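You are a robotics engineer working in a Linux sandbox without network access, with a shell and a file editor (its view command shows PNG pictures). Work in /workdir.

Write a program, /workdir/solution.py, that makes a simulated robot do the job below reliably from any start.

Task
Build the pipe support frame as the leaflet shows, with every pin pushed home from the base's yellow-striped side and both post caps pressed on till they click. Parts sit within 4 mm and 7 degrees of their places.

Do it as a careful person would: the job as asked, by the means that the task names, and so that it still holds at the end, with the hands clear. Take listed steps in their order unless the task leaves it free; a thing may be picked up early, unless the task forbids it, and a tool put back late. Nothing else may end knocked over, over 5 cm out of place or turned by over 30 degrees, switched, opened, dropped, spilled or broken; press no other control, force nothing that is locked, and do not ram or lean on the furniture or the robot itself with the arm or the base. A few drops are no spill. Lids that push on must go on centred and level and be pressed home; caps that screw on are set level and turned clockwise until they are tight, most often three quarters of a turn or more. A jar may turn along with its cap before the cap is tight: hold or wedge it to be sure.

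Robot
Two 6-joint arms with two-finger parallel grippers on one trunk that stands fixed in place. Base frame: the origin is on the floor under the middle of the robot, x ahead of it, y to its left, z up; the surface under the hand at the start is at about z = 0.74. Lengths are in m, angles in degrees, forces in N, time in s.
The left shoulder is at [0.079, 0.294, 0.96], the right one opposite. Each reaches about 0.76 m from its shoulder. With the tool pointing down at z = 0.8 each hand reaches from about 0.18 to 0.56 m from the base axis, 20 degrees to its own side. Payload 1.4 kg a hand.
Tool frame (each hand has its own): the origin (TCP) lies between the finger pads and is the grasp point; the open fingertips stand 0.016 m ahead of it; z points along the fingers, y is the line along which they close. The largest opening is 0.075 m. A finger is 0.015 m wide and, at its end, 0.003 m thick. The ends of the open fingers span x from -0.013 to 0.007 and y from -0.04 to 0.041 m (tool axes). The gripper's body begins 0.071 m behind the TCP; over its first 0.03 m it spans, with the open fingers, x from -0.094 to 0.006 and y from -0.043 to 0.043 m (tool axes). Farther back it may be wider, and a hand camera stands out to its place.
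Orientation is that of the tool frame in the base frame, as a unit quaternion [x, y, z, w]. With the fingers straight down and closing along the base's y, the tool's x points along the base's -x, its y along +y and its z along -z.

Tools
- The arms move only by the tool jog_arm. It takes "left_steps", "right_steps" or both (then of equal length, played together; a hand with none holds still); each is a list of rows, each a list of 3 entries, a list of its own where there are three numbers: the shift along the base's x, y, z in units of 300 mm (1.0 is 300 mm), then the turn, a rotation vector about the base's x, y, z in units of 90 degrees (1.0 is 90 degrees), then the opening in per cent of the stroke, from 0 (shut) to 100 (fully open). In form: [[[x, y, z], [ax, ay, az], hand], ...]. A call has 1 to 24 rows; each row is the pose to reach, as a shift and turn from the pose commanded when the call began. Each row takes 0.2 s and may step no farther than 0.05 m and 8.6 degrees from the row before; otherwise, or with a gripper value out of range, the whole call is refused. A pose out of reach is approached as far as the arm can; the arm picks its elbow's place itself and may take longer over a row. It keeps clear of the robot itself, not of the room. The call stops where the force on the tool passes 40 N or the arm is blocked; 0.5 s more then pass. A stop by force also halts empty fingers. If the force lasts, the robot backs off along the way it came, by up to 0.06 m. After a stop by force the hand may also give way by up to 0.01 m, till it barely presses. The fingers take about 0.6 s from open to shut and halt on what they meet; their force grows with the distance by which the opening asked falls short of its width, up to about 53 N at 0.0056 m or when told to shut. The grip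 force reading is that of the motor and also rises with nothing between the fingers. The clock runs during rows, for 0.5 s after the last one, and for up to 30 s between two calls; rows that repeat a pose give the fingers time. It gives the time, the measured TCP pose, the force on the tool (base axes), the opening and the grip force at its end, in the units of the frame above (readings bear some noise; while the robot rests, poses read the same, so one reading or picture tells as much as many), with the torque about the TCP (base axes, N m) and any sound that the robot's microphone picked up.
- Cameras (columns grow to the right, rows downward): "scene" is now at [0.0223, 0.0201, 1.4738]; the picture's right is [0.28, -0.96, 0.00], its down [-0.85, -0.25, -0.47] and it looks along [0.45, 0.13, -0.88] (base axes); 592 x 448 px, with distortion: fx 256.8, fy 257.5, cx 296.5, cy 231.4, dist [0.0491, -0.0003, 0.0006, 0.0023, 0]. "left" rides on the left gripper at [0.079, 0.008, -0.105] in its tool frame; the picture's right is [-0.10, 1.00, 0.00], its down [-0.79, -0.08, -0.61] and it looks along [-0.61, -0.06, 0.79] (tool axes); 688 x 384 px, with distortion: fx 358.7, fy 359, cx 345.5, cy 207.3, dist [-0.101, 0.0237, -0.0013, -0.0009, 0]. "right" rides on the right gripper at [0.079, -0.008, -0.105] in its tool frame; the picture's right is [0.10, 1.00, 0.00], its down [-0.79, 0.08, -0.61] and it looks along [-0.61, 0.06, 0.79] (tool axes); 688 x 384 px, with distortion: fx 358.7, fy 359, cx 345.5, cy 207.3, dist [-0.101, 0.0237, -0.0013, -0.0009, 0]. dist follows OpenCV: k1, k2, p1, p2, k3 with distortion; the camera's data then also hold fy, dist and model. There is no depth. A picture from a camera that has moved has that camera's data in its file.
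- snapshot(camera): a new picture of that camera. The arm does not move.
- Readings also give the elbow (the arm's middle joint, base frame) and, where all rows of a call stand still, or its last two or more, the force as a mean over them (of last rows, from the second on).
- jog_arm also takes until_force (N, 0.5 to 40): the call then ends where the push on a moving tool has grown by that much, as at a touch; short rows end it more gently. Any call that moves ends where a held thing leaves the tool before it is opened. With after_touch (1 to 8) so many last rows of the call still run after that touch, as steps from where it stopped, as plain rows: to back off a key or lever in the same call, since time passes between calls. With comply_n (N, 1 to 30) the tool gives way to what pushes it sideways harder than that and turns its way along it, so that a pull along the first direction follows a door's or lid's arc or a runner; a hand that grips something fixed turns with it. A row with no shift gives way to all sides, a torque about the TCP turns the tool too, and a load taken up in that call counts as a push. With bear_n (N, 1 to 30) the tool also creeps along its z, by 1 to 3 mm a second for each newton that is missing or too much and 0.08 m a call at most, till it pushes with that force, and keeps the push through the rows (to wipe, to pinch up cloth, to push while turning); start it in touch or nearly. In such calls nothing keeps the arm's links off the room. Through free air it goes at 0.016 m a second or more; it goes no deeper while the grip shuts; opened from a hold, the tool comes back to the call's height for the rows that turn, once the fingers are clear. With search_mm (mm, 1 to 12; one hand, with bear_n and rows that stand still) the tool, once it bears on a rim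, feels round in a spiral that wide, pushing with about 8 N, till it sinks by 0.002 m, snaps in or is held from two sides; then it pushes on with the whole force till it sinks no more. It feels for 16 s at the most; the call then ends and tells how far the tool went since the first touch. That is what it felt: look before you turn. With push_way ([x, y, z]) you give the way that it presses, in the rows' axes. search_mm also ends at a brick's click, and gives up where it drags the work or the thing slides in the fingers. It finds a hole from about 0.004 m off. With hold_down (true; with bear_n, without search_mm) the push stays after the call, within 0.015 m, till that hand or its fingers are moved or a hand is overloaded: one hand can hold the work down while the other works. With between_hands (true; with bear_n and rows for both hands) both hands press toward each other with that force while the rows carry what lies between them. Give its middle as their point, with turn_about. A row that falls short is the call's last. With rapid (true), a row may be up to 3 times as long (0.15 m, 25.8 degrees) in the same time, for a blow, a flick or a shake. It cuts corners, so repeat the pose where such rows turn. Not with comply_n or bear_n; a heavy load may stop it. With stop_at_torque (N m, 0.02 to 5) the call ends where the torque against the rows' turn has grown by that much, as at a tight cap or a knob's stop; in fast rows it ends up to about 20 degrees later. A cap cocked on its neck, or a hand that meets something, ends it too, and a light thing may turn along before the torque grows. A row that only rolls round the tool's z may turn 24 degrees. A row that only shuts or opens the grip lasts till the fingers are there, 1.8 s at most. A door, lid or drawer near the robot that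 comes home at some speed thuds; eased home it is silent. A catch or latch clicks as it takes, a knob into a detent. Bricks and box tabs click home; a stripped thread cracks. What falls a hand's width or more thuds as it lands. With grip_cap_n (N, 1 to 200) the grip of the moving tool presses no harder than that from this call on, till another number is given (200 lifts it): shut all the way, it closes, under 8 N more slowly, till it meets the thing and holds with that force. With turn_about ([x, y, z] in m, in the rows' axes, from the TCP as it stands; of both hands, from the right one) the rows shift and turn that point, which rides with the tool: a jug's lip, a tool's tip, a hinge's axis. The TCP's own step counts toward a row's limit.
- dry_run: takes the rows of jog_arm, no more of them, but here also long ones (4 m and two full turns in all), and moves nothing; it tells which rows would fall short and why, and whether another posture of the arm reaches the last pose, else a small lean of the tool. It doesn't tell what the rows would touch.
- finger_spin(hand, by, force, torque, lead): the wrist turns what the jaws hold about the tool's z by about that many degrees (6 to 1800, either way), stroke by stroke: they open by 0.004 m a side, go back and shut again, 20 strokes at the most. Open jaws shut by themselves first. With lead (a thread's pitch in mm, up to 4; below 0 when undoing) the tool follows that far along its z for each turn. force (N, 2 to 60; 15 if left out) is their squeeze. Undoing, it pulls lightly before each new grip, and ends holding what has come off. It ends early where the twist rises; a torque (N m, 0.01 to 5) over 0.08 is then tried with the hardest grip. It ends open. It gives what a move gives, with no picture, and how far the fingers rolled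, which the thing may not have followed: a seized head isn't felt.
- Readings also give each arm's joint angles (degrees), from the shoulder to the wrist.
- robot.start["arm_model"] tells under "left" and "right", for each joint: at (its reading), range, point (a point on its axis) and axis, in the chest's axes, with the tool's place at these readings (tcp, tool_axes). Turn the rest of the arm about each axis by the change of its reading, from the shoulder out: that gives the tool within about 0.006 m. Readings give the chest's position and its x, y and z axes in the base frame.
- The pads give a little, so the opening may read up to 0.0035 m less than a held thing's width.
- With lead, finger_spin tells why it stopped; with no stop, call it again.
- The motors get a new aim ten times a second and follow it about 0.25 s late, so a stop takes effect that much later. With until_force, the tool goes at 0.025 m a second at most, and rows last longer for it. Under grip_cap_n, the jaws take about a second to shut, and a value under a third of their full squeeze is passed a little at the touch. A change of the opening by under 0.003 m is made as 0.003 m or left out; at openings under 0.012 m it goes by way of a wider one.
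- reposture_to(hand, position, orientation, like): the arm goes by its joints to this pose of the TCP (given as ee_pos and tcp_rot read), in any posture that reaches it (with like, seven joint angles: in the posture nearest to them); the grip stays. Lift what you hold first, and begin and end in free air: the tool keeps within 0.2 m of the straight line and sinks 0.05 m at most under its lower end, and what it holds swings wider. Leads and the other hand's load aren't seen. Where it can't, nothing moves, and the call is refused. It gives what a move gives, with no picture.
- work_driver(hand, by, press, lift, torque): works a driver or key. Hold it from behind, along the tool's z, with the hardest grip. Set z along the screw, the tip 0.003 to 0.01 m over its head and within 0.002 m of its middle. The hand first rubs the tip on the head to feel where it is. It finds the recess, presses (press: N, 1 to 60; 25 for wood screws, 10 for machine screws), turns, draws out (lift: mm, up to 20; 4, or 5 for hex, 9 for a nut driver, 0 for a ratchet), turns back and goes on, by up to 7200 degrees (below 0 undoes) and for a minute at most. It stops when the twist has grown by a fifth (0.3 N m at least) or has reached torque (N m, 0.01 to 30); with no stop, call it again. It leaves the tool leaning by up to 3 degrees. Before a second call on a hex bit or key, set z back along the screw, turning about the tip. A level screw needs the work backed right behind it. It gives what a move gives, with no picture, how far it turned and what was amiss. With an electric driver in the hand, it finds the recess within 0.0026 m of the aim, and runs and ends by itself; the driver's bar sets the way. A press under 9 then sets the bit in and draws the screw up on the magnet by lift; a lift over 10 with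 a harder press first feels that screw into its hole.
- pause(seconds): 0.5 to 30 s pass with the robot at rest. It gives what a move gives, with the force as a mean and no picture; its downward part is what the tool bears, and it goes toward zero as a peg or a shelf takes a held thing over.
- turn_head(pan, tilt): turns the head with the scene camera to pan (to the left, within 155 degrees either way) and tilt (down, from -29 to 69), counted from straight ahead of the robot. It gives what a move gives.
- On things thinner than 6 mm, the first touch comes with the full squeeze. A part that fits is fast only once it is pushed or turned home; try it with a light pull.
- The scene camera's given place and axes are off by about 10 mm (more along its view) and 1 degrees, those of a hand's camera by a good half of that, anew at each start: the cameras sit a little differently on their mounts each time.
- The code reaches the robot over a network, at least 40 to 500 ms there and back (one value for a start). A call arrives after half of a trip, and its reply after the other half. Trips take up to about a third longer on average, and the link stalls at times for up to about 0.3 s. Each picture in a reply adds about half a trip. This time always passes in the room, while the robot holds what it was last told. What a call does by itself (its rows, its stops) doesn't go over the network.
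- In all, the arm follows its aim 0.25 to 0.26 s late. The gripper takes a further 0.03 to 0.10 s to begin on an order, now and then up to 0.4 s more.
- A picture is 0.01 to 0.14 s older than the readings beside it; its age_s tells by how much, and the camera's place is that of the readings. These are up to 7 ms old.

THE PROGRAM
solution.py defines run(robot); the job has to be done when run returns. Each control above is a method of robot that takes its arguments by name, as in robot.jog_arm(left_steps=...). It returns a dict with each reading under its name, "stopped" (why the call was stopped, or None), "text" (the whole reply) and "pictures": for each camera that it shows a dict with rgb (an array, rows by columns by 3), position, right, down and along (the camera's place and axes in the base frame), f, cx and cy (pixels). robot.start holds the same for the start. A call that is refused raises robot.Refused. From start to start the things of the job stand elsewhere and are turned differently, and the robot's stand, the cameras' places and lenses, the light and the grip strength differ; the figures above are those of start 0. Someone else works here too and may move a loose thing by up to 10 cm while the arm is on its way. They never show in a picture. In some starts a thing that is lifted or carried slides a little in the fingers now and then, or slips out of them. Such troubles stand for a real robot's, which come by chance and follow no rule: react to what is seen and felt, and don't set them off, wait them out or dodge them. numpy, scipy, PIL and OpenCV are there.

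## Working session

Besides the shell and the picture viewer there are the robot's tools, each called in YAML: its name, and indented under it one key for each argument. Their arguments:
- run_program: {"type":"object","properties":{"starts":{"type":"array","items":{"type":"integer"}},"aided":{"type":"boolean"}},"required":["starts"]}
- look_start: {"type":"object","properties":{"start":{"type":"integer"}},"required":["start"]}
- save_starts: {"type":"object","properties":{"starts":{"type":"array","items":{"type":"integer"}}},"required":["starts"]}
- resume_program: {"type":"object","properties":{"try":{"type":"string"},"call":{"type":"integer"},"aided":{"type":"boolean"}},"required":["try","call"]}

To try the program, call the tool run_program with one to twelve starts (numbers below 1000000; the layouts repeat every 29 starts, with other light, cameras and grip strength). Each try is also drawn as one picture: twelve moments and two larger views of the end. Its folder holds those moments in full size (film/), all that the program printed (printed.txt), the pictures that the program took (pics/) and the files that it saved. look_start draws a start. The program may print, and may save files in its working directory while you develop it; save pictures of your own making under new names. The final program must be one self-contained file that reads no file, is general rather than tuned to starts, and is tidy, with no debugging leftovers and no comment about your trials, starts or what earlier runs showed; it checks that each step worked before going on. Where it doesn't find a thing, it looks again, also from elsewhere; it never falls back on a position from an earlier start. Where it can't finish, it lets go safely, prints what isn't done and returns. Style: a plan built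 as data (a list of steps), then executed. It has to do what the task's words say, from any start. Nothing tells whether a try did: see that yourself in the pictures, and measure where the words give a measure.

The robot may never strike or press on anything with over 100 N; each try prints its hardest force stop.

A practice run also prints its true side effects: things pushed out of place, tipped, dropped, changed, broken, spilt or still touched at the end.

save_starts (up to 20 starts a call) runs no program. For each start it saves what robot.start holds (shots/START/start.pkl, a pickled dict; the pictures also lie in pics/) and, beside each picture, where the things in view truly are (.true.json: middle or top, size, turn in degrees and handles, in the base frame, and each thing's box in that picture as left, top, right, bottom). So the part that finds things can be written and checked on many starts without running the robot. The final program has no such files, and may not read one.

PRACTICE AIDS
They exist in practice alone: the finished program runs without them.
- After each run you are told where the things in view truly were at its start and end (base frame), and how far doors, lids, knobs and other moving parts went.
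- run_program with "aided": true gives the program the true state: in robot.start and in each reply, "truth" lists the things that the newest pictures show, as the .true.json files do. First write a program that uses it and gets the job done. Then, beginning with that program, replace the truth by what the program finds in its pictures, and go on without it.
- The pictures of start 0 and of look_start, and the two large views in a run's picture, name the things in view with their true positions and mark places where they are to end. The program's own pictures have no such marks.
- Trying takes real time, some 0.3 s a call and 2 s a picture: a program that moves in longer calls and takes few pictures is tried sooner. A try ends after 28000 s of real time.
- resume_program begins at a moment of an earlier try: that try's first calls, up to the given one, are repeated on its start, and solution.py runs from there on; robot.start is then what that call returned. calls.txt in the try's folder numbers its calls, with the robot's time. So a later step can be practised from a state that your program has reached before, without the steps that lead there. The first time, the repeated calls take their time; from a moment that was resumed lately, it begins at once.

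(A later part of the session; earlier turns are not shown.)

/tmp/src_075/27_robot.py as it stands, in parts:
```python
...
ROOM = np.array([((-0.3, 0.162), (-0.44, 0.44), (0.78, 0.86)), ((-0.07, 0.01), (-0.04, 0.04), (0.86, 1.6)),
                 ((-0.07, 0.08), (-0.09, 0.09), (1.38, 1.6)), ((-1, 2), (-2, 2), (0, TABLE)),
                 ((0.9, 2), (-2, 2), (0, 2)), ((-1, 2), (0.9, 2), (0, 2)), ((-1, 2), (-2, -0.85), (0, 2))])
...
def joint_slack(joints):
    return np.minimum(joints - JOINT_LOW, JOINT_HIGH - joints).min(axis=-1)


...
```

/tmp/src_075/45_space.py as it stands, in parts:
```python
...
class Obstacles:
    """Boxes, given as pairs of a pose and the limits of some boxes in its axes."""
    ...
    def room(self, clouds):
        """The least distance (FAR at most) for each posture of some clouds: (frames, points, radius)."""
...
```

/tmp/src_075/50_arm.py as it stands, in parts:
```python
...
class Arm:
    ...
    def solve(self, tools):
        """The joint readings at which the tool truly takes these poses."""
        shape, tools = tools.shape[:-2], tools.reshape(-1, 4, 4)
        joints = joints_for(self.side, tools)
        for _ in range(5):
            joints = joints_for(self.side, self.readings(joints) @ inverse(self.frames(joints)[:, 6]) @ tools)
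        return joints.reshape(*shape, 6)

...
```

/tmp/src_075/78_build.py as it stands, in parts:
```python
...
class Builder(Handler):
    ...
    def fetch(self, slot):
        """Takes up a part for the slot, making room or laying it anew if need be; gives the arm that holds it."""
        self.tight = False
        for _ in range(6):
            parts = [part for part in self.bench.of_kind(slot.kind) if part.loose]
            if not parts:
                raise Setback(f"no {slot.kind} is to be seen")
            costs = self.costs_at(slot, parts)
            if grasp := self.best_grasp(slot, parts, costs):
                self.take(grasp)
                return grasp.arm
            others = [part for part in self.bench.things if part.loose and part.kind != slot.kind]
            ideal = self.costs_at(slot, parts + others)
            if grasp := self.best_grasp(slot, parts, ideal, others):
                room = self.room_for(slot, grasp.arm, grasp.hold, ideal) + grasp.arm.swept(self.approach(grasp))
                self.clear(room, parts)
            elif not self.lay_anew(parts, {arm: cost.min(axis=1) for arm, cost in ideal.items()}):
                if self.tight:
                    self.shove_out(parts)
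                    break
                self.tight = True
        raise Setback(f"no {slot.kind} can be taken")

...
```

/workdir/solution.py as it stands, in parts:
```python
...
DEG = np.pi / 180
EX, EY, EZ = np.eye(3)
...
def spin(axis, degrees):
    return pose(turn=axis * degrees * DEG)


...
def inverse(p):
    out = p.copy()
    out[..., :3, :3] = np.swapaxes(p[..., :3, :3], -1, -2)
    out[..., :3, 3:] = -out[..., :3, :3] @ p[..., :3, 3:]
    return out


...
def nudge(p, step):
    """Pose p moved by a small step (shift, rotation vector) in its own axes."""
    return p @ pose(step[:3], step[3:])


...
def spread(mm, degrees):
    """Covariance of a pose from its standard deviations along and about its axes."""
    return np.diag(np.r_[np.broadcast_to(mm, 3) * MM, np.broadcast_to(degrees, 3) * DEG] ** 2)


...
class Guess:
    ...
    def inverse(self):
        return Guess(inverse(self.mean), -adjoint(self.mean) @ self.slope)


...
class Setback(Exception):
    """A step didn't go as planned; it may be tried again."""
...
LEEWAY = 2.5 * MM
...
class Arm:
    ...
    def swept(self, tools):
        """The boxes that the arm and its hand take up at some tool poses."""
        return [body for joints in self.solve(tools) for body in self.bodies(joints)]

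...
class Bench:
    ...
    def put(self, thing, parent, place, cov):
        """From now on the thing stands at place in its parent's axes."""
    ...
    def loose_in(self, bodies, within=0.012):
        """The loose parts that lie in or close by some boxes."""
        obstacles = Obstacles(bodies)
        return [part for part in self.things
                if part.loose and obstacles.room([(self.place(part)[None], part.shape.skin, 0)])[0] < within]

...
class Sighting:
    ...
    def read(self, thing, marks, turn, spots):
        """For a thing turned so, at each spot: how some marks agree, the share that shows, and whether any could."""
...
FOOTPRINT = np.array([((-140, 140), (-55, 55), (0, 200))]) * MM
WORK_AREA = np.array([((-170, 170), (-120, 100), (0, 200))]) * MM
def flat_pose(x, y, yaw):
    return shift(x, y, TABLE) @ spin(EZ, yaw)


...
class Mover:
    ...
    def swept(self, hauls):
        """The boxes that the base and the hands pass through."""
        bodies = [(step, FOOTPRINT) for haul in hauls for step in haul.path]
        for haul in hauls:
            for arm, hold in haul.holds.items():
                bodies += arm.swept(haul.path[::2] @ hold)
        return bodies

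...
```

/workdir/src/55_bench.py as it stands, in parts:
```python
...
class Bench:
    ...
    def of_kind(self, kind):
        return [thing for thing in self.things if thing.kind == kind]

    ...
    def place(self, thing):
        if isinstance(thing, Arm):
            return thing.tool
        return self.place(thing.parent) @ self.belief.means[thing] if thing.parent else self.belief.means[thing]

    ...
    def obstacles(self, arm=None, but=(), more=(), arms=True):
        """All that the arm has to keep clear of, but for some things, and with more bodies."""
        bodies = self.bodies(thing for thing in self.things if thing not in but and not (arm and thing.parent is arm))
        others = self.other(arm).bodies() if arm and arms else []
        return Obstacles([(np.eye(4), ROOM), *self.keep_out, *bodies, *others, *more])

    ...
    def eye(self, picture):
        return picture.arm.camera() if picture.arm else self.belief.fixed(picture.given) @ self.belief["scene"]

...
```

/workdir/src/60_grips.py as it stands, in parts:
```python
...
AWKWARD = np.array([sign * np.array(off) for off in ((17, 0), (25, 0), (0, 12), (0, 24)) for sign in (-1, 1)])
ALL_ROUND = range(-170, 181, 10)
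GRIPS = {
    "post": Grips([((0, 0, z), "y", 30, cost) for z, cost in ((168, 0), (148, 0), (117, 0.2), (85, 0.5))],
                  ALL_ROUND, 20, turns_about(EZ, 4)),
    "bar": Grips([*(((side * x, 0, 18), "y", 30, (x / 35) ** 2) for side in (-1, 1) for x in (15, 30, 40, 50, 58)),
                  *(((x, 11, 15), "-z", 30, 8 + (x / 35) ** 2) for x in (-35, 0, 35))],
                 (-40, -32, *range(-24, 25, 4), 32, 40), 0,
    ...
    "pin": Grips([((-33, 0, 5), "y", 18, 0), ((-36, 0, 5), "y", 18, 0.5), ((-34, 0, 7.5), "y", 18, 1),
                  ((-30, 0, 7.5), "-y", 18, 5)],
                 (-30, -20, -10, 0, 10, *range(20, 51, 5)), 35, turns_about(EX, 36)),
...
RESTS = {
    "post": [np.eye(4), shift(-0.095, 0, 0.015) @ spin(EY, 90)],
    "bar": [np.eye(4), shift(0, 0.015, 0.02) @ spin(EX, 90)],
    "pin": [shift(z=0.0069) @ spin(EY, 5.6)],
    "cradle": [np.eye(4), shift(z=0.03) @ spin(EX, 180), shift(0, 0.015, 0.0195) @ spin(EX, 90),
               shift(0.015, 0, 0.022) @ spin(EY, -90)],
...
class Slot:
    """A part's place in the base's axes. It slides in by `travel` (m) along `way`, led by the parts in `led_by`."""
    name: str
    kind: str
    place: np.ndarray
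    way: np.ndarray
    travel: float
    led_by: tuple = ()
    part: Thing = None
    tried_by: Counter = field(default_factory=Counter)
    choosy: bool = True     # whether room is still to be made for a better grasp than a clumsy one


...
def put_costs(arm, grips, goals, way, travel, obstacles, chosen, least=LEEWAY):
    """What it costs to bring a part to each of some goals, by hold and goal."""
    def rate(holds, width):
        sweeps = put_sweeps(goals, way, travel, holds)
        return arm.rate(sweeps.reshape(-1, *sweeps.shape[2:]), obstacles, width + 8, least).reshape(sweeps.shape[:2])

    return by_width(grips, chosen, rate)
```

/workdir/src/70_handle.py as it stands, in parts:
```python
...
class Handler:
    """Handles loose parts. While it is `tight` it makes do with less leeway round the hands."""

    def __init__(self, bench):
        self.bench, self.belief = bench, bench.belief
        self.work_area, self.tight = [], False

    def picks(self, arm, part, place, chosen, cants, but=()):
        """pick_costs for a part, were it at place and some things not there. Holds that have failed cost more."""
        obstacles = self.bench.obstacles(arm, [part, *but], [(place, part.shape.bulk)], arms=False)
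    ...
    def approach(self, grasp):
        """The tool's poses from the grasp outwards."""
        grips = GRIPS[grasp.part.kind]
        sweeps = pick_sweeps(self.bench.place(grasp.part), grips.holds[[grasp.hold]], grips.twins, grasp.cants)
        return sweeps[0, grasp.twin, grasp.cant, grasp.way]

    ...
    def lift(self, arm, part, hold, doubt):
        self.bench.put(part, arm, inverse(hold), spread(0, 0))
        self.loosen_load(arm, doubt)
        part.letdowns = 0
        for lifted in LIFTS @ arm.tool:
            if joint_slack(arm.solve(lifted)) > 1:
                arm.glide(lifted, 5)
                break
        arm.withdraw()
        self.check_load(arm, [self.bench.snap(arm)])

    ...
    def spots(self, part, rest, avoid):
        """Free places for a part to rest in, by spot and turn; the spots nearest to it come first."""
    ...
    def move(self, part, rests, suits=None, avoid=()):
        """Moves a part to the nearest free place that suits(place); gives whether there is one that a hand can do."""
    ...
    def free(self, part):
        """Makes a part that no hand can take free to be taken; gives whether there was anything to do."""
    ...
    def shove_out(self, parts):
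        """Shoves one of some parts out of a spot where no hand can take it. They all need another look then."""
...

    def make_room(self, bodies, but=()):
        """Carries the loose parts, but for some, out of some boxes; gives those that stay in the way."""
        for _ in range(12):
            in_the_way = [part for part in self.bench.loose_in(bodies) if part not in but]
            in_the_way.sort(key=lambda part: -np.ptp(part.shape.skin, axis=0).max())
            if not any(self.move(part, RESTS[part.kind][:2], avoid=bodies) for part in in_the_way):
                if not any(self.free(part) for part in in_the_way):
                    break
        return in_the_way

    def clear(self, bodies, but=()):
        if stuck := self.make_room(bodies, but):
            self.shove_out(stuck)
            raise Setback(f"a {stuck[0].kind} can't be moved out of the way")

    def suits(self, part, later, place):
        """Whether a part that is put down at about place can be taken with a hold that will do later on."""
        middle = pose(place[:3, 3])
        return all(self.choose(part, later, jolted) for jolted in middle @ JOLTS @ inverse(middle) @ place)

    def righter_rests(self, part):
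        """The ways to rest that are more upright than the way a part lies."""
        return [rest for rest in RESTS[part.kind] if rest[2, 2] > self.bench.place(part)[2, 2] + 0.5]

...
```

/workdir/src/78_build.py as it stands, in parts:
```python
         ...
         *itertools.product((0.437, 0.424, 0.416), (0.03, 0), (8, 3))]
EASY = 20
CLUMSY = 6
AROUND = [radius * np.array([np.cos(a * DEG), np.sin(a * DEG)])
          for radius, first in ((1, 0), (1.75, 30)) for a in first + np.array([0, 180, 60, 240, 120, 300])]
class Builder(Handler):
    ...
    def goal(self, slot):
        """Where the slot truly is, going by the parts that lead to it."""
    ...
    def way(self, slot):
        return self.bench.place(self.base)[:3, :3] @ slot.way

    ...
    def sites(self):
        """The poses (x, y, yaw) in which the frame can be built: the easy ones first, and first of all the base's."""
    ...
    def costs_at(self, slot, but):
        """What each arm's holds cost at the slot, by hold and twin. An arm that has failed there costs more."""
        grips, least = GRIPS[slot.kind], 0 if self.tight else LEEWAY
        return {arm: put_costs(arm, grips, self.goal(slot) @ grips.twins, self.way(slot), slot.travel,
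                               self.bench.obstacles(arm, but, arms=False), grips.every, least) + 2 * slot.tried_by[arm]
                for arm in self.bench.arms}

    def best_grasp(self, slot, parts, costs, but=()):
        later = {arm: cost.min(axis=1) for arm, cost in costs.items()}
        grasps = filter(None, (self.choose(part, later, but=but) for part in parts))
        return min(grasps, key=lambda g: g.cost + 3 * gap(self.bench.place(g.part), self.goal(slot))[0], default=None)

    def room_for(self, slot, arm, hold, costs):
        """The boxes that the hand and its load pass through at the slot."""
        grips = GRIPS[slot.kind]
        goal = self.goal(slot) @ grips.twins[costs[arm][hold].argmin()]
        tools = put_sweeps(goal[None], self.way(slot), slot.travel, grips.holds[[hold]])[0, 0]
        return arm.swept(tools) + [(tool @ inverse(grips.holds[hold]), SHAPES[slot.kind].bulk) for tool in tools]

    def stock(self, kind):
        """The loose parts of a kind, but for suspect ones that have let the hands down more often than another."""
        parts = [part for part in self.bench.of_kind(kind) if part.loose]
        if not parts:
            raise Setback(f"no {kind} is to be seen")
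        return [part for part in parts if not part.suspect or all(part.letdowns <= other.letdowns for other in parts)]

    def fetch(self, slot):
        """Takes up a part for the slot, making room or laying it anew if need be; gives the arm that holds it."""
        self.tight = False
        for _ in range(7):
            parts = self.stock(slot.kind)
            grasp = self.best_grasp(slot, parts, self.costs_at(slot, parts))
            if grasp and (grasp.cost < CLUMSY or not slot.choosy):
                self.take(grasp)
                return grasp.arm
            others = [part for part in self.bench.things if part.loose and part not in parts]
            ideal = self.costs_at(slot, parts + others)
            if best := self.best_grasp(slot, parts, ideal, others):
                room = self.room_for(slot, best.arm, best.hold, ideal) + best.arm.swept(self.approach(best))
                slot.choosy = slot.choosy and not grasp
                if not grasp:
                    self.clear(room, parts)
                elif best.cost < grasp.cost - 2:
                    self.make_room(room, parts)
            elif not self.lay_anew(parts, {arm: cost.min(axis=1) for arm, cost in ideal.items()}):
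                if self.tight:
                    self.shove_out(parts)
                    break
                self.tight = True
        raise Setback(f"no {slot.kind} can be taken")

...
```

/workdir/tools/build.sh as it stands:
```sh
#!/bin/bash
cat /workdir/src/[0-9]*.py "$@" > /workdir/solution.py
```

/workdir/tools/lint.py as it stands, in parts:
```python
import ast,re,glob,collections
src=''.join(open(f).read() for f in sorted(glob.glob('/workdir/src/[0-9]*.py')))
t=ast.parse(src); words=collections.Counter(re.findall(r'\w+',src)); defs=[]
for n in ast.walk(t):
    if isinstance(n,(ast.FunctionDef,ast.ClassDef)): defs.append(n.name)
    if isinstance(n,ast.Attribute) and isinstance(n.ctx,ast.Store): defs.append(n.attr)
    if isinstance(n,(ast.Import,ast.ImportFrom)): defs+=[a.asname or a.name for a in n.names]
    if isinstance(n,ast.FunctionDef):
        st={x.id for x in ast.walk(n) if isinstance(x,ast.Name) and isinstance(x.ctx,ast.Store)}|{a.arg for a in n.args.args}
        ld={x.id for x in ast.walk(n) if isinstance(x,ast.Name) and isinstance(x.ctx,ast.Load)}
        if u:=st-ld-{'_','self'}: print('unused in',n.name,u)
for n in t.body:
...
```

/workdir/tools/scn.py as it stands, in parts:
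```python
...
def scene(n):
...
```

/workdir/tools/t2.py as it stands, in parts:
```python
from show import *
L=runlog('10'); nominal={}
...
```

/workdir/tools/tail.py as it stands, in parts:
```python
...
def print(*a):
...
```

run_program:
  starts: [527,532,538]

```text
start 527: the program ran to its end; ended at 1577 s after 1119 calls; force stops 0; side effects: none; picture: runs/078_start527/film.png
truly, at the start (base frame, m): frame base middle [0.371, 0.042, 0.768], turned -88.0 degrees; frame post middle [0.253, -0.049, 0.835], turned 22.0 degrees; frame pin middle [0.338, 0.382, 0.763], turned -90.0 degrees; frame pin middle [0.338, 0.33, 0.763], turned -90.0 degrees; frame pin middle [0.338, 0.278, 0.763], turned -90.0 degrees; frame crossbar middle [0.212, 0.308, 0.755], turned -82.0 degrees; pipe cradle middle [0.484, 0.444, 0.755], turned -131.0 degrees; frame post middle [0.51, -0.057, 0.835], turned -84.0 degrees; frame pin middle [0.338, -0.218, 0.763], turned -90.0 degrees; frame pin middle [0.338, -0.27, 0.763], turned -90.0 degrees; frame pin middle [0.338, -0.322, 0.763], turned -90.0 degrees; frame crossbar middle [0.215, -0.23, 0.755], turned -84.0 degrees; pipe cradle middle [0.605, -0.357, 0.755], turned -59.0 degrees; post cap middle [0.576, 0.376, 0.751], turned 32.0 degrees; post cap middle [0.438, -0.297, 0.751], turned 160.0 degrees; leaflet middle [0.69, 0.105, 0.873], turned -96.0 degrees
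truly, at the end (base frame, m): frame base middle [0.449, 0.06, 0.768], turned -98.0 degrees; frame post middle [0.463, 0.159, 0.847], turned -8.0 degrees; frame pin middle [0.427, -0.037, 0.886], turned -98.0 degrees; frame pin middle [0.454, 0.16, 0.886], turned -98.0 degrees; frame pin middle [0.455, 0.16, 0.816], turned -97.0 degrees; frame crossbar middle [0.449, 0.061, 0.906], turned -98.0 degrees; pipe cradle middle [0.45, 0.06, 0.854], turned -98.0 degrees; frame post middle [0.435, -0.038, 0.847], turned -8.0 degrees; frame pin middle [0.45, 0.161, 0.781], turned -97.0 degrees; frame pin middle [0.423, -0.037, 0.782], turned -89.0 degrees; frame pin middle [0.427, -0.037, 0.816], turned -97.0 degrees; frame crossbar middle [0.449, 0.06, 0.836], turned -98.0 degrees; pipe cradle middle [0.45, 0.061, 0.924], turned 82.0 degrees; post cap middle [0.463, 0.159, 0.945], turned -8.0 degrees; post cap middle [0.435, -0.038, 0.945], turned 172.0 degrees; lock bolt middle [0.262, 0.594, 0.772], turned -90.0 degrees
[1119] The frame is built.
cpu 120 calls 1119

start 532: the program ran to its end; ended at 1789 s after 1077 calls; force stops 0; side effects: none; picture: runs/078_start532/film.png
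truly, at the start (base frame, m): frame base middle [0.389, -0.067, 0.768], turned 31.0 degrees; frame post middle [0.634, 0.18, 0.799], turned -11.0 degrees; frame pin middle [0.388, 0.282, 0.763], turned -90.0 degrees; frame pin middle [0.388, 0.23, 0.763], turned -90.0 degrees; frame pin middle [0.388, 0.178, 0.763], turned -90.0 degrees; frame crossbar middle [0.277, 0.231, 0.755], turned -94.0 degrees; pipe cradle middle [0.586, 0.326, 0.755], turned 13.0 degrees; frame post middle [0.363, -0.248, 0.835], turned -86.0 degrees; frame pin middle [0.388, -0.318, 0.763], turned -90.0 degrees; frame pin middle [0.388, -0.37, 0.763], turned -90.0 degrees; frame pin middle [0.388, -0.422, 0.763], turned -90.0 degrees; frame crossbar middle [0.237, -0.378, 0.755], turned -87.0 degrees; pipe cradle middle [0.351, -0.482, 0.755], turned -135.0 degrees; post cap middle [0.588, 0.42, 0.751], turned -31.0 degrees; post cap middle [0.625, -0.465, 0.751], turned -134.0 degrees
truly, at the end (base frame, m): frame base middle [0.445, -0.099, 0.768], turned -83.0 degrees; frame post middle [0.458, -0.198, 0.847], turned 7.0 degrees; frame pin middle [0.45, -0.199, 0.816], turned -84.0 degrees; frame pin middle [0.426, -0.001, 0.886], turned -83.0 degrees; frame pin middle [0.45, -0.2, 0.886], turned -81.0 degrees; frame crossbar middle [0.446, -0.098, 0.906], turned -83.0 degrees; pipe cradle middle [0.447, -0.098, 0.924], turned -83.0 degrees; frame post middle [0.433, 0.0, 0.847], turned -173.0 degrees; frame pin middle [0.421, -0.001, 0.782], turned -82.0 degrees; frame pin middle [0.446, -0.2, 0.782], turned -75.0 degrees; frame pin middle [0.426, -0.001, 0.816], turned -83.0 degrees; frame crossbar middle [0.446, -0.099, 0.836], turned 97.0 degrees; pipe cradle middle [0.447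, -0.099, 0.854], turned -83.0 degrees; post cap middle [0.433, 0.0, 0.945], turned -83.0 degrees; post cap middle [0.458, -0.198, 0.945], turned -83.0 degrees; lock bolt middle [0.312, 0.494, 0.772], turned -90.0 degrees
[921] cap on the right post: a cap isn't where it was
[1077] The frame is built.
cpu 274 calls 1077

start 538: the program ran to its end; ended at 1310 s after 957 calls; force stops 0; side effects: none; picture: runs/078_start538/film.png
truly, at the start (base frame, m): frame base middle [0.458, -0.008, 0.768], turned 88.0 degrees; frame post middle [0.348, 0.063, 0.835], turned -59.0 degrees; frame pin middle [0.388, 0.282, 0.763], turned -90.0 degrees; frame pin middle [0.388, 0.23, 0.763], turned -90.0 degrees; frame pin middle [0.388, 0.178, 0.763], turned -90.0 degrees; frame crossbar middle [0.243, 0.246, 0.755], turned -89.0 degrees; pipe cradle middle [0.632, 0.26, 0.755], turned -107.0 degrees; frame post middle [0.627, -0.356, 0.835], turned -45.0 degrees; frame pin middle [0.388, -0.318, 0.763], turned -90.0 degrees; frame pin middle [0.388, -0.37, 0.763], turned -90.0 degrees; frame pin middle [0.388, -0.422, 0.763], turned -90.0 degrees; frame crossbar middle [0.336, -0.137, 0.755], turned 79.0 degrees; pipe cradle middle [0.586, -0.422, 0.755], turned -66.0 degrees; post cap middle [0.545, 0.332, 0.751], turned 132.0 degrees; post cap middle [0.488, -0.394, 0.751], turned -140.0 degrees; leaflet middle [0.691, -0.095, 0.873], turned -86.0 degrees
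truly, at the end (base frame, m): frame base middle [0.448, -0.101, 0.768], turned -86.0 degrees; frame post middle [0.441, -0.001, 0.847], turned -86.0 degrees; frame pin middle [0.433, -0.002, 0.886], turned -86.0 degrees; frame pin middle [0.429, -0.003, 0.782], turned -87.0 degrees; frame pin middle [0.433, -0.001, 0.816], turned -86.0 degrees; frame crossbar middle [0.448, -0.102, 0.906], turned -86.0 degrees; pipe cradle middle [0.449, -0.102, 0.924], turned -86.0 degrees; frame post middle [0.455, -0.201, 0.847], turned 4.0 degrees; frame pin middle [0.443, -0.201, 0.782], turned -85.0 degrees; frame pin middle [0.447, -0.201, 0.886], turned -86.0 degrees; frame pin middle [0.448, -0.201, 0.816], turned -86.0 degrees; frame crossbar middle [0.448, -0.101, 0.836], turned 94.0 degrees; pipe cradle middle [0.449, -0.101, 0.854], turned -86.0 degrees; post cap middle [0.441, -0.001, 0.945], turned 94.0 degrees; post cap middle [0.455, -0.201, 0.945], turned -176.0 degrees; lock bolt middle [0.312, 0.494, 0.772], turned -90.0 degrees
[957] The frame is built.
cpu 116 calls 957
```

```bash
cd /workdir; grep -E "take |make_room|set_down|mount|PRINT" runs/078_start527/notes.txt | cut -c1-130 | head -40; echo; grep -n PHANTOM runs/078_start532/notes.txt; tools/n 078_start532 915 990 | cut -c1-140 | head -70
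```

```text
[60] make_room 
[60] take right post cost 0.5 hold 20 [  0.   0. 168.] lean 30 twin 3 cant 0 way 0
[75] set_down post [0.57, -0.14, 0.74]
[88] take right post cost 0.5 hold 19 [  0.   0. 168.] lean 20 twin 0 cant 0 way 0
[101] set_down post [0.25, 0.02, 0.74]
[114]   make_room -> 0
[149] mount ======== left post
[149] take left post cost 0.5 hold 55 [  0.   0. 148.] lean 20 twin 0 cant 0 way 0
[198] mount ======== right post
[198] take right post cost 0.5 hold 20 [  0.   0. 168.] lean 30 twin 0 cant 0 way 0
[246] mount ======== pin at 30 mm in the left post
[246] take left pin cost 10.4 hold 38 [-30.    0.    7.5] lean 10 twin 35 cant 0 way 0
[371] mount ======== pin at 30 mm in the right post
[371] take right pin cost 3.0 hold 28 [-34.    0.    7.5] lean 10 twin 0 cant 0 way 0
[414] mount ======== pin at 65 mm in the left post
[414] take left pin cost 4.5 hold 28 [-34.    0.    7.5] lean 10 twin 0 cant 0 way 0
[465] mount ======== pin at 65 mm in the right post
[465] take right pin cost 4.2 hold 28 [-34.    0.    7.5] lean 10 twin 0 cant 0 way 0
[550] mount ======== lower crossbar
[550] take right bar cost 2.9 hold 93 [15.  0. 18.] lean 0 twin 2 cant 1 way 0
[564] set_down bar [0.25, -0.04, 0.74]
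[579] take left bar cost 3.0 hold 38 [-40.   0.  18.] lean 16 twin 2 cant 0 way 0
[640] mount ======== cradle on the lower crossbar
[640] take left cradle cost 2.9 hold 54 [ 0.  0. 27.] lean 10 twin 1 cant 0 way 0
[688] mount ======== pin at 135 mm in the left post
[688] take left pin cost 4.5 hold 28 [-34.    0.    7.5] lean 10 twin 0 cant 0 way 0
[728] mount ======== pin at 135 mm in the right post
[728] take left pin cost 1.6 hold 25 [-34.    0.    7.5] lean 20 twin 0 cant 0 way 0
[742] set_down pin [0.25, 0.38, 0.747]
[755] take left pin cost 2.2 hold 31 [-34.    0.    7.5] lean 30 twin 0 cant 0 way 0
[799] mount ======== upper crossbar
[799] take left bar cost 3.5 hold 89 [15.  0. 18.] lean 16 twin 2 cant 1 way 0
[811] set_down bar [0.25, 0.1, 0.74]
[825] take right bar cost 1.7 hold 15 [-15.   0.  18.] lean 32 twin 2 cant 0 way 0
[883] mount ======== cradle on the upper crossbar
[883] take right cradle cost 1.0 hold 21 [ 0.  0. 20.] lean 40 twin 1 cant 0 way 0
[931] mount ======== cap on the left post
[931] take left cap cost 1.4 hold 14 [ 0.  0. 18.] lean 30 twin 1 cant 0 way 0
[1002] mount ======== cap on the right post
[1002] take right cap cost 1.4 hold 19 [ 0.  0. 18.] lean 20 twin 0 cant 0 way 0

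222:[155] PHANTOM for [0.633, -0.473, 0.74]
[916] travel left [0.412, 0.046, 1.012]
[918]   inspect -> cap on the left post [0.2 0.5 1.1]
[918] mount ======== cap on the right post
[918] take left cap cost 0.8 hold 15 [ 0.  0. 18.] lean 20 twin 0 cant 0 way 0
[918] travel left [0.194, 0.252, 0.811]
[921] PRINT fit the cap on the right post: a cap isn't where it was
[922] travel left [0.16, 0.5, 1.0]
[925]   search 925 cap new none [0.432, -0.564, 0.74] y30 t0 n158 sup 0.43 sur 9 col 0.50 sh 1.00 no | [0.4, -0.564, 0.74] y30 t0 n146 sup 0
[925] peer_at cap [0.176, 0.252, 0.763]
[925] peer_at cap [0.176, 0.252, 0.763]
[925] peer_at cap [0.176, 0.252, 0.763]
[925] peer_at cap [0.176, 0.252, 0.763]
[925] peer_at post [0.462, -0.203, 0.753]
[925] travel right [0.443, -0.306, 0.957]
[928]   search 928 cap new none [0.206, -0.138, 0.77] y30 t90 n116 sup 0.51 sur 3 col 1.00 sh 0.80 no | [0.204, -0.144, 0.77] y45 t90 n129 s
[928] peer_at post [0.462, -0.204, 0.753]
[928] travel right [0.459, -0.206, 0.999]
[931]   search 931 cap new none [0.188, -0.212, 0.752] y0 t0 n117 sup 0.35 sur 6 col 0.66 sh 0.80 no | [0.188, -0.212, 0.752] y180 t0 n117 s
[931] peer_at post [0.461, -0.204, 0.753]
[931] travel right [0.459, -0.206, 0.999]
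[933]   search 933 cap new none [0.184, -0.2, 0.74] y0 t0 n117 sup 0.33 sur 3 col 0.66 sh 0.80 no | [0.188, -0.212, 0.752] y0 t0 n117 sup 0.
[933] peer_at post [0.461, -0.204, 0.753]
[933] travel right [0.455, -0.309, 0.957]
[936]   search 936 cap new none [0.204, -0.128, 0.77] y45 t90 n129 sup 0.46 sur 11 col 1.00 sh 0.80 no | [0.196, -0.196, 0.752] y-45 t0 n89 
[936] mount ======== cap on the right post
[936] take left cap cost 10.5 hold 140 [ 0.   0.  -3.5] lean 150 twin 2 cant 0 way 0
[936] travel right [0.16, -0.5, 1.0]
[938] travel left [0.203, 0.252, 0.815]
[940] PRINT fit the cap on the right post: a cap isn't where it was
[941] travel left [0.16, 0.5, 1.0]
[944]   search 944 cap new none [0.432, -0.564, 0.74] y30 t0 n157 sup 0.46 sur 5 col 0.42 sh 1.00 no | [0.44, -0.572, 0.763] y30 t180 n189 s
[944] peer_at cap [0.176, 0.252, 0.763]
[944] peer_at cap [0.176, 0.252, 0.763]
[944] peer_at cap [0.176, 0.252, 0.763]
[944] peer_at cap [0.176, 0.252, 0.763]
[944] peer_at post [0.461, -0.204, 0.753]
[944] travel right [0.435, -0.331, 0.926]
[947]   search 947 cap new none [0.194, -0.178, 0.77] y-150 t90 n71 sup 0.70 sur 4 col 0.65 sh 0.57 no | [0.184, -0.156, 0.77] y-135 t90 n95
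[947] peer_at post [0.461, -0.204, 0.753]
[947] travel right [0.452, -0.309, 0.957]
[949]   search 949 cap new none [0.204, -0.132, 0.77] y45 t90 n129 sup 0.45 sur 8 col 1.00 sh 0.80 no | [0.204, -0.12, 0.77] y45 t90 n129 su
[949] peer_at post [0.461, -0.204, 0.753]
[949] travel right [0.449, -0.308, 0.957]
[951]   search 951 cap new none [0.204, -0.128, 0.77] y45 t90 n129 sup 0.48 sur 5 col 1.00 sh 0.80 no | [0.192, -0.116, 0.758] y45 t90 n129 
[951] peer_at post [0.461, -0.204, 0.753]
[951] travel right [0.462, -0.2, 0.999]
[954]   search 954 cap new none [0.188, -0.268, 0.752] y180 t0 n117 sup 0.34 sur 3 col 0.67 sh 0.80 no | [0.188, -0.268, 0.752] y90 t0 n117 
[954] peer_at cap [0.792, 0.3, 0.74]
[954] travel right [0.16, -0.5, 1.0]
[956] travel left [0.625, 0.281, 0.845]
[960]   search 960 cap new none [0.84, 0.22, 0.752] y0 t0 n124 sup 0.39 sur 1 col 0.76 sh 0.85 no | [0.84, 0.22, 0.752] y-90 t0 n119 sup 0.4
[960] peer_at cap [0.612, 0.3, 0.74]
[960] travel left [0.552, 0.306, 0.871]
[962]   search 962 cap new none [0.8, 0.188, 0.77] y-90 t90 n101 sup 0.55 sur 2 col 0.29 sh 0.80 no | [0.848, 0.2, 0.775] y-45 t180 n88 sup 
[962] peer_at cap [0.432, 0.3, 0.74]
[962] travel left [0.431, 0.292, 0.885]
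[964]   search 964 cap new none [0.184, 0.296, 0.77] y180 t90 n118 sup 0.21 sur 3 col 0.65 sh 0.80 no | [0.176, 0.293, 0.77] y-165 t90 n119 
[964] peer_at cap [0.252, 0.3, 0.74]
[964] travel left [0.258, 0.306, 0.885]
[966]   search 966 cap new none [0.164, 0.327, 0.77] y165 t90 n88 sup 0.43 sur 3 col 0.53 sh 1.00 no | [0.164, 0.339, 0.77] y165 t90 n75 sup
[966] peer_at cap [0.792, 0.08, 0.74]
[966] travel left [0.634, 0.137, 0.845]
[968]   search 968 cap new none [0.848, 0.268, 0.775] y-75 t180 n63 sup 0.26 sur 3 col 0.70 sh 1.00 no | [0.848, 0.268, 0.775] y-165 t180 n1
[968] peer_at cap [0.612, 0.08, 0.74]
[968] travel left [0.487, 0.139, 0.886]
[970]   search 970 cap new none [0.816, -0.508, 0.775] y-150 t180 n70 sup 0.26 sur 3 col 0.52 sh 0.82 no | [0.82, -0.52, 0.775] y120 t180 n1
[970] peer_at cap [0.432, 0.08, 0.74]
[970] travel left [0.343, 0.087, 0.852]
[973]   search 973 cap new none [0.844, 0.396, 0.752] y-60 t0 n129 sup 0.55 sur 16 col 0.08 sh 1.00 no | [0.828, 0.384, 0.752] y30 t0 n129 s
[973] peer_at cap [0.252, 0.08, 0.74]
```

```bash
cd /workdir; cat >> /tmp/t2.py <<'E'
print()
for r in rows:
    if r['take'][2]>=6: print(r['run'],r['slot'][:22],r['take'],r['probes'],r['said'])
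E
tools/py /tmp/t2.py | sed -n '/^$/,$p'; cat > /tmp/t9.py <<'E'
import sys; sys.path.insert(0,'/workdir/tools')
from scn import *
B=scene(5); b=B.bench; G=GRIPS['pin']; L=b.arms[0]; pin=b.of_kind('pin')[1]
for lean,h in((10,28),(20,29),(30,31)):
    T=b.place(pin)@G.holds[h]; j=L.solve(T)[None]
    print(lean,j,'slack',joint_slack(j),'room alone',1000*L.room(Obstacles([(np.eye(4),ROOM)]),j,32),'all',1000*L.room(b.obstacles(L,[pin],arms=False),j,32))
E
tools/py /tmp/t9.py
```

```text
041_start363 upper crossbar ('right', 'bar', 7.0, 67, 40) 1 0
041_start363 cradle on the upper cr ('right', 'cradle', 6.8, 76, 130) 0 1
042_start373 cradle on the lower cr ('right', 'cradle', 7.3, 176, 150) 1 1
042_start373 cradle on the lower cr ('right', 'cradle', 7.3, 176, 150) 1 1
042_start373 cradle on the lower cr ('right', 'cradle', 7.3, 176, 150) 1 1
042_start373 cradle on the lower cr ('right', 'cradle', 7.3, 176, 150) 1 1
042_start373 cradle on the lower cr ('right', 'cradle', 7.4, 176, 150) 1 2
042_start374 pin at 65 mm in the ri ('left', 'pin', 7.3, 37, 20) 1 0
046_start392 upper crossbar ('right', 'bar', 6.3, 67, 40) 1 0
046_start397 pin at 30 mm in the le ('right', 'pin', 6.0, 38, 10) 2 0
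047_start380 pin at 135 mm in the r ('right', 'pin', 8.3, 28, 10) 1 0
048_start381 cap on the right post ('left', 'cap', 10.7, 112, 130) 0 1
048_start381 cap on the right post ('left', 'cap', 11.0, 142, 170) 0 1
052_start411 pin at 30 mm in the le ('left', 'pin', 6.1, 38, 10) 1 0
052_start414 cradle on the upper cr ('left', 'cradle', 8.0, 130, 50) 0 1
052_start414 cradle on the upper cr ('left', 'cradle', 9.5, 22, 50) 1 0
052_start415 pin at 135 mm in the r ('left', 'pin', 6.2, 30, 25) 2 0
052_start421 upper crossbar ('right', 'bar', 8.4, 84, 40) 0 1
053_start421 upper crossbar ('right', 'bar', 8.5, 84, 40) 1 0
054_start434 lower crossbar ('right', 'bar', 6.5, 74, 8) 1 1
054_start438 lower crossbar ('left', 'bar', 9.6, 202, 90) 15 1
054_start438 lower crossbar ('left', 'bar', 8.5, 197, 90) 15 1
054_start438 lower crossbar ('left', 'bar', 8.5, 197, 90) 15 1
054_start438 lower crossbar ('left', 'bar', 8.5, 197, 90) 15 1
054_start438 lower crossbar ('left', 'bar', 8.5, 197, 90) 15 1
054_start438 lower crossbar ('left', 'bar', 8.5, 197, 90) 15 1
054_start438 lower crossbar ('left', 'bar', 8.5, 197, 90) 15 2
054_start440 pin at 30 mm in the le ('left', 'pin', 6.2, 38, 10) 1 0
054_start440 pin at 135 mm in the r ('left', 'pin', 6.2, 30, 25) 3 0
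054_start443 cradle on the upper cr ('left', 'cradle', 7.3, 129, 40) 0 1
054_start443 cradle on the upper cr ('left', 'cradle', 9.3, 129, 40) 0 1
054_start443 cradle on the upper cr ('left', 'cradle', 10.9, 128, 30) 1 0
056_start438 lower crossbar ('right', 'bar', 9.5, 209, 90) 0 1
057_start450 upper crossbar ('right', 'bar', 6.2, 67, 40) 1 0
058_start457 upper crossbar ('left', 'bar', 9.4, 201, 90) 0 1
059_start472 pin at 30 mm in the ri ('left', 'pin', 6.1, 29, 20) 1 0
061_start479 upper crossbar ('right', 'bar', 7.1, 67, 40) 1 0
061_start486 lower crossbar ('right', 'bar', 7.3, 54, 20) 1 0
061_start490 cradle on the lower cr ('right', 'cradle', 6.3, 55, 20) 1 0
078_start527 pin at 30 mm in the le ('left', 'pin', 10.4, 38, 10) 2 0
078_start532 cap on the right post ('left', 'cap', 10.5, 140, 150) 0 1
10 [[ -6.7  14.4 140.1  15.6  88.8  -6.6]] slack [34.9] room alone [19.3] all [6.1]
20 [[ -7.6   7.7 150.4   2.1  87.4  -7.1]] slack [24.6] room alone [-15.] all [-15.]
30 [[ -8.7   3.1 160.6 -13.3  85.6  -7.6]] slack [14.4] room alone [-58.5] all [-58.5]
```

```bash
cd /workdir; tools/py - <<'E'
def sub(f,a,b):
    s=open(f).read(); assert s.count(a)==1,(f,a,s.count(a)); open(f,'w').write(s.replace(a,b))
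sub('src/60_grips.py','((-30, 0, 7.5), "-y", 18, 5)]','((-30, 0, 7.5), "-y", 18, CLUMSY)]')
sub('src/60_grips.py',"ALL_ROUND = range(-170, 181, 10)\n","ALL_ROUND = range(-170, 181, 10)\n# From this cost on a hold serves to lay a part anew, and to build it in only as a last resort.\nCLUMSY = 6.5\n")
sub('src/60_grips.py',"    choosy: bool = True     # whether room is still to be made for a better grasp than a clumsy one\n","")
sub('src/78_build.py',"EASY = 20\nCLUMSY = 6\n","EASY = 20\n")
sub('src/78_build.py','''        for _ in range(7):
            parts = self.stock(slot.kind)
            grasp = self.best_grasp(slot, parts, self.costs_at(slot, parts))
            if grasp and (grasp.cost < CLUMSY or not slot.choosy):
''','''        for _ in range(6):
            parts = self.stock(slot.kind)
            if grasp := self.best_grasp(slot, parts, self.costs_at(slot, parts)):
''')
sub('src/78_build.py','''            if best := self.best_grasp(slot, parts, ideal, others):
                room = self.room_for(slot, best.arm, best.hold, ideal) + best.arm.swept(self.approach(best))
                slot.choosy = slot.choosy and not grasp
                if not grasp:
                    self.clear(room, parts)
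                elif best.cost < grasp.cost - 2:
                    self.make_room(room, parts)
''','''            if grasp := self.best_grasp(slot, parts, ideal, others):
                room = self.room_for(slot, grasp.arm, grasp.hold, ideal) + grasp.arm.swept(self.approach(grasp))
                self.clear(room, parts)
''')
sub('src/78_build.py','''        grips, least = GRIPS[slot.kind], 0 if self.tight else LEEWAY
        return {arm: put_costs(arm, grips, self.goal(slot) @ grips.twins, self.way(slot), slot.travel,
                               self.bench.obstacles(arm, but, arms=False), grips.every, least) + 2 * slot.tried_by[arm]
''','''        grips = GRIPS[slot.kind]
        chosen, least = (grips.every, 0) if self.tight else (grips.costs < CLUMSY, LEEWAY)
        return {arm: put_costs(arm, grips, self.goal(slot) @ grips.twins, self.way(slot), slot.travel,
                               self.bench.obstacles(arm, but, arms=False), chosen, least) + 2 * slot.tried_by[arm]
''')
sub('src/70_handle.py','''    def make_room(self, bodies, but=()):
        """Carries the loose parts, but for some, out of some boxes; gives those that stay in the way."""
        for _ in range(12):
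            in_the_way = [part for part in self.bench.loose_in(bodies) if part not in but]
            in_the_way.sort(key=lambda part: -np.ptp(part.shape.skin, axis=0).max())
            if not any(self.move(part, RESTS[part.kind][:2], avoid=bodies) for part in in_the_way):
                if not any(self.free(part) for part in in_the_way):
                    break
        return in_the_way

    def clear(self, bodies, but=()):
        if stuck := self.make_room(bodies, but):
            self.shove_out(stuck)
            raise Setback(f"a {stuck[0].kind} can't be moved out of the way")
''','''    def clear(self, bodies, but=()):
        """Moves the loose parts, but for some, out of some boxes."""
        for _ in range(12):
            in_the_way = [part for part in self.bench.loose_in(bodies) if part not in but]
            if not in_the_way:
                return
            in_the_way.sort(key=lambda part: -np.ptp(part.shape.skin, axis=0).max())
            if not any(self.move(part, RESTS[part.kind][:2], avoid=bodies) for part in in_the_way):
                if not any(self.free(part) for part in in_the_way):
                    break
        self.shove_out(in_the_way)
        raise Setback(f"a {in_the_way[0].kind} can't be moved out of the way")
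''')
sub('src/70_handle.py',"        part.letdowns = 0\n","        part.credit, part.letdowns = 1, 0\n")
sub('src/70_handle.py','''"""Handles loose parts. While it is `tight` it makes do with less leeway round the hands."""''','''"""Handles loose parts. While it is `tight` it makes do with clumsy holds and less leeway round the hands."""''')
E
tools/build.sh; diff /tmp/solution_075.py solution.py
cat > /tmp/t10.py <<'E'
# for each layout: can every pin slot be served without the clumsy hold, directly or after laying a pin anew (with arm flaws)
import sys; sys.path.insert(0,'/workdir/tools')
from scn import *
rng=np.random.default_rng(int(sys.argv[1]))
for n in map(int,sys.argv[2:]):
    B=scene(n); b=B.bench; t0=time.time()
    for a in b.arms:
        b.belief.means[a,0]=nudge(np.eye(4),np.r_[rng.normal(size=3)*.006,rng.normal(size=3)*.5*DEG])
        for j,o in zip(range(1,6),(.5,.5,2.5,2,2)): b.belief.means[a,j]=spin(EZ,rng.normal()*o)
        a.joints=a.command=a.solve(a.parking)
    site=next(B.sites()); b.put(b.base,None,flat_pose(*site),spread(1,1)); B.work_area=[(flat_pose(*site),WORK_AREA)]
    for p in b.loose_in([(flat_pose(*site),FOOTPRINT)]):
        if p.kind not in('post','pin'): b.put(p,None,B.spots(p,np.eye(4),B.work_area)[0][0],spread(1,1))
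    log=[]
    def take(g):
        log.append(f'{g.part.kind[0]}{g.arm.name[0].upper()}{g.hold//12}/{g.hold%12}:{g.cost:.0f}'+('T' if B.tight else '')); b.put(g.part,g.arm,inverse(GRIPS[g.part.kind].holds[g.hold]),spread(1,1))
    def set_down(arm,place): log.append('down'); b.put(arm.load,None,place,spread(1,1))
    B.take,B.set_down=take,set_down; B.shove_out=lambda p:None; B.drag_out=lambda p:False
    for s in B.slots:
        if s.kind=='pin':
            try: p=B.fetch(s).load
            except Setback as e: log.append('FAIL '+str(e)); p=[p for p in b.of_kind('pin') if p.loose][0]
            log.append('|')
        else: p=[p for p in b.of_kind(s.kind) if p.loose][0]
        s.part=p; b.put(p,b.base,s.place,spread(1,1))
    print(n,' '.join(log),round(time.time()-t0),flush=True)
E
(tools/py /tmp/t10.py 1 0 5 9 15 17 20 23 24 26 5 > /tmp/a.txt & tools/py /tmp/t10.py 2 0 5 9 15 17 20 23 24 26 5 > /tmp/b.txt; wait); cat /tmp/a.txt /tmp/b.txt
```

```text
1214c1214,1215
<     Its credit is 1 once it has been seen from close by, and falls below 0 when it is missed.
---
>     Its credit is 1 once it has been seen from close by, and falls below 0 when it is missed. Its letdowns count
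>     how often a hand has found it gone or beyond its means.
1219c1220
<         self.lie, self.tried = None, []
---
>         self.lie, self.tried, self.letdowns = None, [], 0
1224a1226,1230
>     @property
>     def suspect(self):
>         """Whether it may be a trick of the eye, with the true part lying elsewhere."""
>         return self.letdowns > 1
> 
1502a1509,1510
> # From this cost on a hold serves to lay a part anew, and to build it in only as a last resort.
> CLUMSY = 6.5
1511c1519
<                   ((-30, 0, 7.5), "-y", 18, 1)],
---
>                   ((-30, 0, 7.5), "-y", 18, CLUMSY)],
2082a2091,2094
>     def lacks(self, kind, credit=-np.inf):
>         """Whether some of a kind are missing, counting those that have so much credit and aren't suspect."""
>         return sum(thing.credit >= credit and not thing.suspect for thing in self.bench.of_kind(kind)) < COUNTS[kind]
> 
2089,2092c2101,2103
<             while sum(thing.credit >= 0 for thing in self.bench.of_kind(kind)) < COUNTS[kind]:
<                 if not self.search(sighting, Thing(kind)):
<                     break
<             if sum(thing.credit > 0 for thing in self.bench.of_kind(kind)) >= COUNTS[kind]:
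---
>             while self.lacks(kind, 0) and self.search(sighting, Thing(kind)):
>                 pass
>             if not self.lacks(kind, 1):
2123c2134
<             if len(self.bench.of_kind(kind)) < COUNTS[kind]:
---
>             if self.lacks(kind):
2195c2206
<             elif sweep and any(len(bench.of_kind(kind)) < COUNTS[kind] for kind in (*GRIPS, "holder")):
---
>             elif sweep and any(map(self.lacks, (*GRIPS, "holder"))):
2269c2280
<     """Handles loose parts. While it is `tight` it makes do with less leeway round the hands."""
---
>     """Handles loose parts. While it is `tight` it makes do with clumsy holds and less leeway round the hands."""
2342a2354
>             part.letdowns += 1
2398a2411
>         part.credit, part.letdowns = 1, 0
2537a2551
>             part.letdowns += 1
2595c2609
<         """Puts down what the hand holds, in any way that it can rest, or else tilted as it is."""
---
>         """Puts down what the hand holds in any way that it can rest, else tilted as it is, else from just above."""
2599c2613
<         for rest, avoid, least in itertools.product(rests, (self.work_area, []), (LEEWAY, 0)):
---
>         for fall, rest, avoid, least in itertools.product((0, LAST_STRETCH), rests, (self.work_area, []), (LEEWAY, 0)):
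2602c2616,2617
<                 costs = arm.rate(put_sweeps(places, -EZ, LAST_STRETCH, hold[None])[0], obstacles, arm.width + 10, least)
---
>                 sweeps = shift(z=fall) @ put_sweeps(places, -EZ, LAST_STRETCH, hold[None])[0]
>                 costs = arm.rate(sweeps, obstacles, arm.width + 10, least)
2674c2689
<                 cost[live] += np.where(apart > 0.025, np.clip(2 - apart / 0.03, 0, None), np.inf)
---
>                 cost[live] += np.where(apart > 0.025, np.clip(6.5 - apart / 0.01, 0, None) ** 2, np.inf)
2901c2916,2917
<         grips, least = GRIPS[slot.kind], 0 if self.tight else LEEWAY
---
>         grips = GRIPS[slot.kind]
>         chosen, least = (grips.every, 0) if self.tight else (grips.costs < CLUMSY, LEEWAY)
2903c2919
<                                self.bench.obstacles(arm, but, arms=False), grips.every, least) + 2 * slot.tried_by[arm]
---
>                                self.bench.obstacles(arm, but, arms=False), chosen, least) + 2 * slot.tried_by[arm]
2917a2934,2940
>     def stock(self, kind):
>         """The loose parts of a kind, but for suspect ones that have let the hands down more often than another."""
>         parts = [part for part in self.bench.of_kind(kind) if part.loose]
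>         if not parts:
>             raise Setback(f"no {kind} is to be seen")
>         return [part for part in parts if not part.suspect or all(part.letdowns <= other.letdowns for other in parts)]
> 
2922,2926c2945,2946
<             parts = [part for part in self.bench.of_kind(slot.kind) if part.loose]
<             if not parts:
<                 raise Setback(f"no {slot.kind} is to be seen")
<             costs = self.costs_at(slot, parts)
<             if grasp := self.best_grasp(slot, parts, costs):
---
>             parts = self.stock(slot.kind)
>             if grasp := self.best_grasp(slot, parts, self.costs_at(slot, parts)):
2929c2949
<             others = [part for part in self.bench.things if part.loose and part.kind != slot.kind]
---
>             others = [part for part in self.bench.things if part.loose and part not in parts]
0 pL2/4:5 | pR2/4:4 | pL2/4:5 | pR2/4:5 | pL2/4:5 | pR2/4:4 | 2
5 pL2/4:5 | pR0/4:6 | pL2/4:5 | pR2/4:5 | pL2/4:5 | pR2/4:4 | 2
9 pL2/4:5 | pR2/4:3 | pL2/4:5 | pR2/4:5 | pL2/4:5 | pR2/4:4 | 2
15 pL2/4:4 | pR2/4:5 | pL2/4:5 | pR2/4:5 | pL2/1:2 down pR2/8:2 | pR2/4:5 | 2
17 pL2/4:5 | pR2/4:3 | pL2/4:5 | pR2/4:5 | pL2/4:5 | pR2/4:4 | 2
20 pL2/4:5 | pR2/4:5 | pL2/4:5 | pR2/4:5 | pL2/4:4 | pR2/4:5 | 2
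23 pL2/4:3 | pR2/4:5 | pL2/4:5 | pR2/4:5 | pL2/4:4 | pR2/4:5 | 2
24 pL2/4:5 | cR1/6:1 down pR2/4:5 | pL2/4:5 | pR2/4:5 | pL2/4:4 | pR2/4:5 | 3
26 pL2/5:3 | pR2/4:3 | pL2/7:3 | pL1/6:3 | pR2/7:3 | pR1/6:3 | 2
5 pL2/4:5 | pR2/4:3 | pL2/1:2 down pL2/7:3 | pR2/4:5 | pL2/1:2 down pL2/7:2 | pR2/4:4 | 3
0 pL2/4:5 | pR2/4:4 | pL2/4:5 | pR2/4:5 | pL2/4:5 | pR2/4:4 | 2
5 pL2/4:5 | pR2/4:4 | pL2/4:6 | pR2/4:5 | pL2/4:6 | pR2/4:4 | 2
9 pL2/4:5 | pR2/4:3 | pL2/1:2 down pL2/5:4 | pR2/4:5 | pL2/1:2 down pL2/7:2 | pR2/4:4 | 3
15 pL2/4:3 | pR2/4:5 | pL2/4:5 | pR2/4:5 | pL2/1:2 down pR2/7:2 | pR2/4:5 | 2
17 pL2/4:5 | pR2/4:3 | pL2/4:5 | pR2/4:5 | pL2/4:5 | pR2/4:4 | 2
20 pL2/4:5 | pR2/4:5 | pL2/4:5 | pR2/4:5 | pL2/4:4 | pR2/4:5 | 2
23 pL2/4:3 | pR2/4:5 | pL2/4:5 | pR2/4:5 | pL2/4:4 | pR2/4:5 | 2
24 pL2/4:5 | cR1/6:1 down pR2/4:5 | pL2/4:5 | pL2/1:2 down pL2/6:2 | pR2/1:2 down pR2/7:2 | pR2/1:2 down pR2/7:2 | 5
26 pL2/6:3 | pR2/5:3 | pL2/7:3 | pL2/7:3 | pR2/7:3 | pR1/6:3 | 2
5 pL2/4:5 | pR2/4:4 | pL2/4:5 | pR2/4:5 | pL2/4:5 | pR2/4:4 | 2
```

```bash
cd /workdir; tools/build.sh; tools/py -c "compile(open('solution.py').read(),'s','exec')"; tools/py tools/lint.py; awk 'length>120' solution.py | wc -l; rm -rf /tmp/src_079; cp -r src /tmp/src_079; cp solution.py /tmp/solution_079.py; df -h . | tail -1
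```

```text
once []
0
/dev/vda        252G   19G   63G  24% /
```

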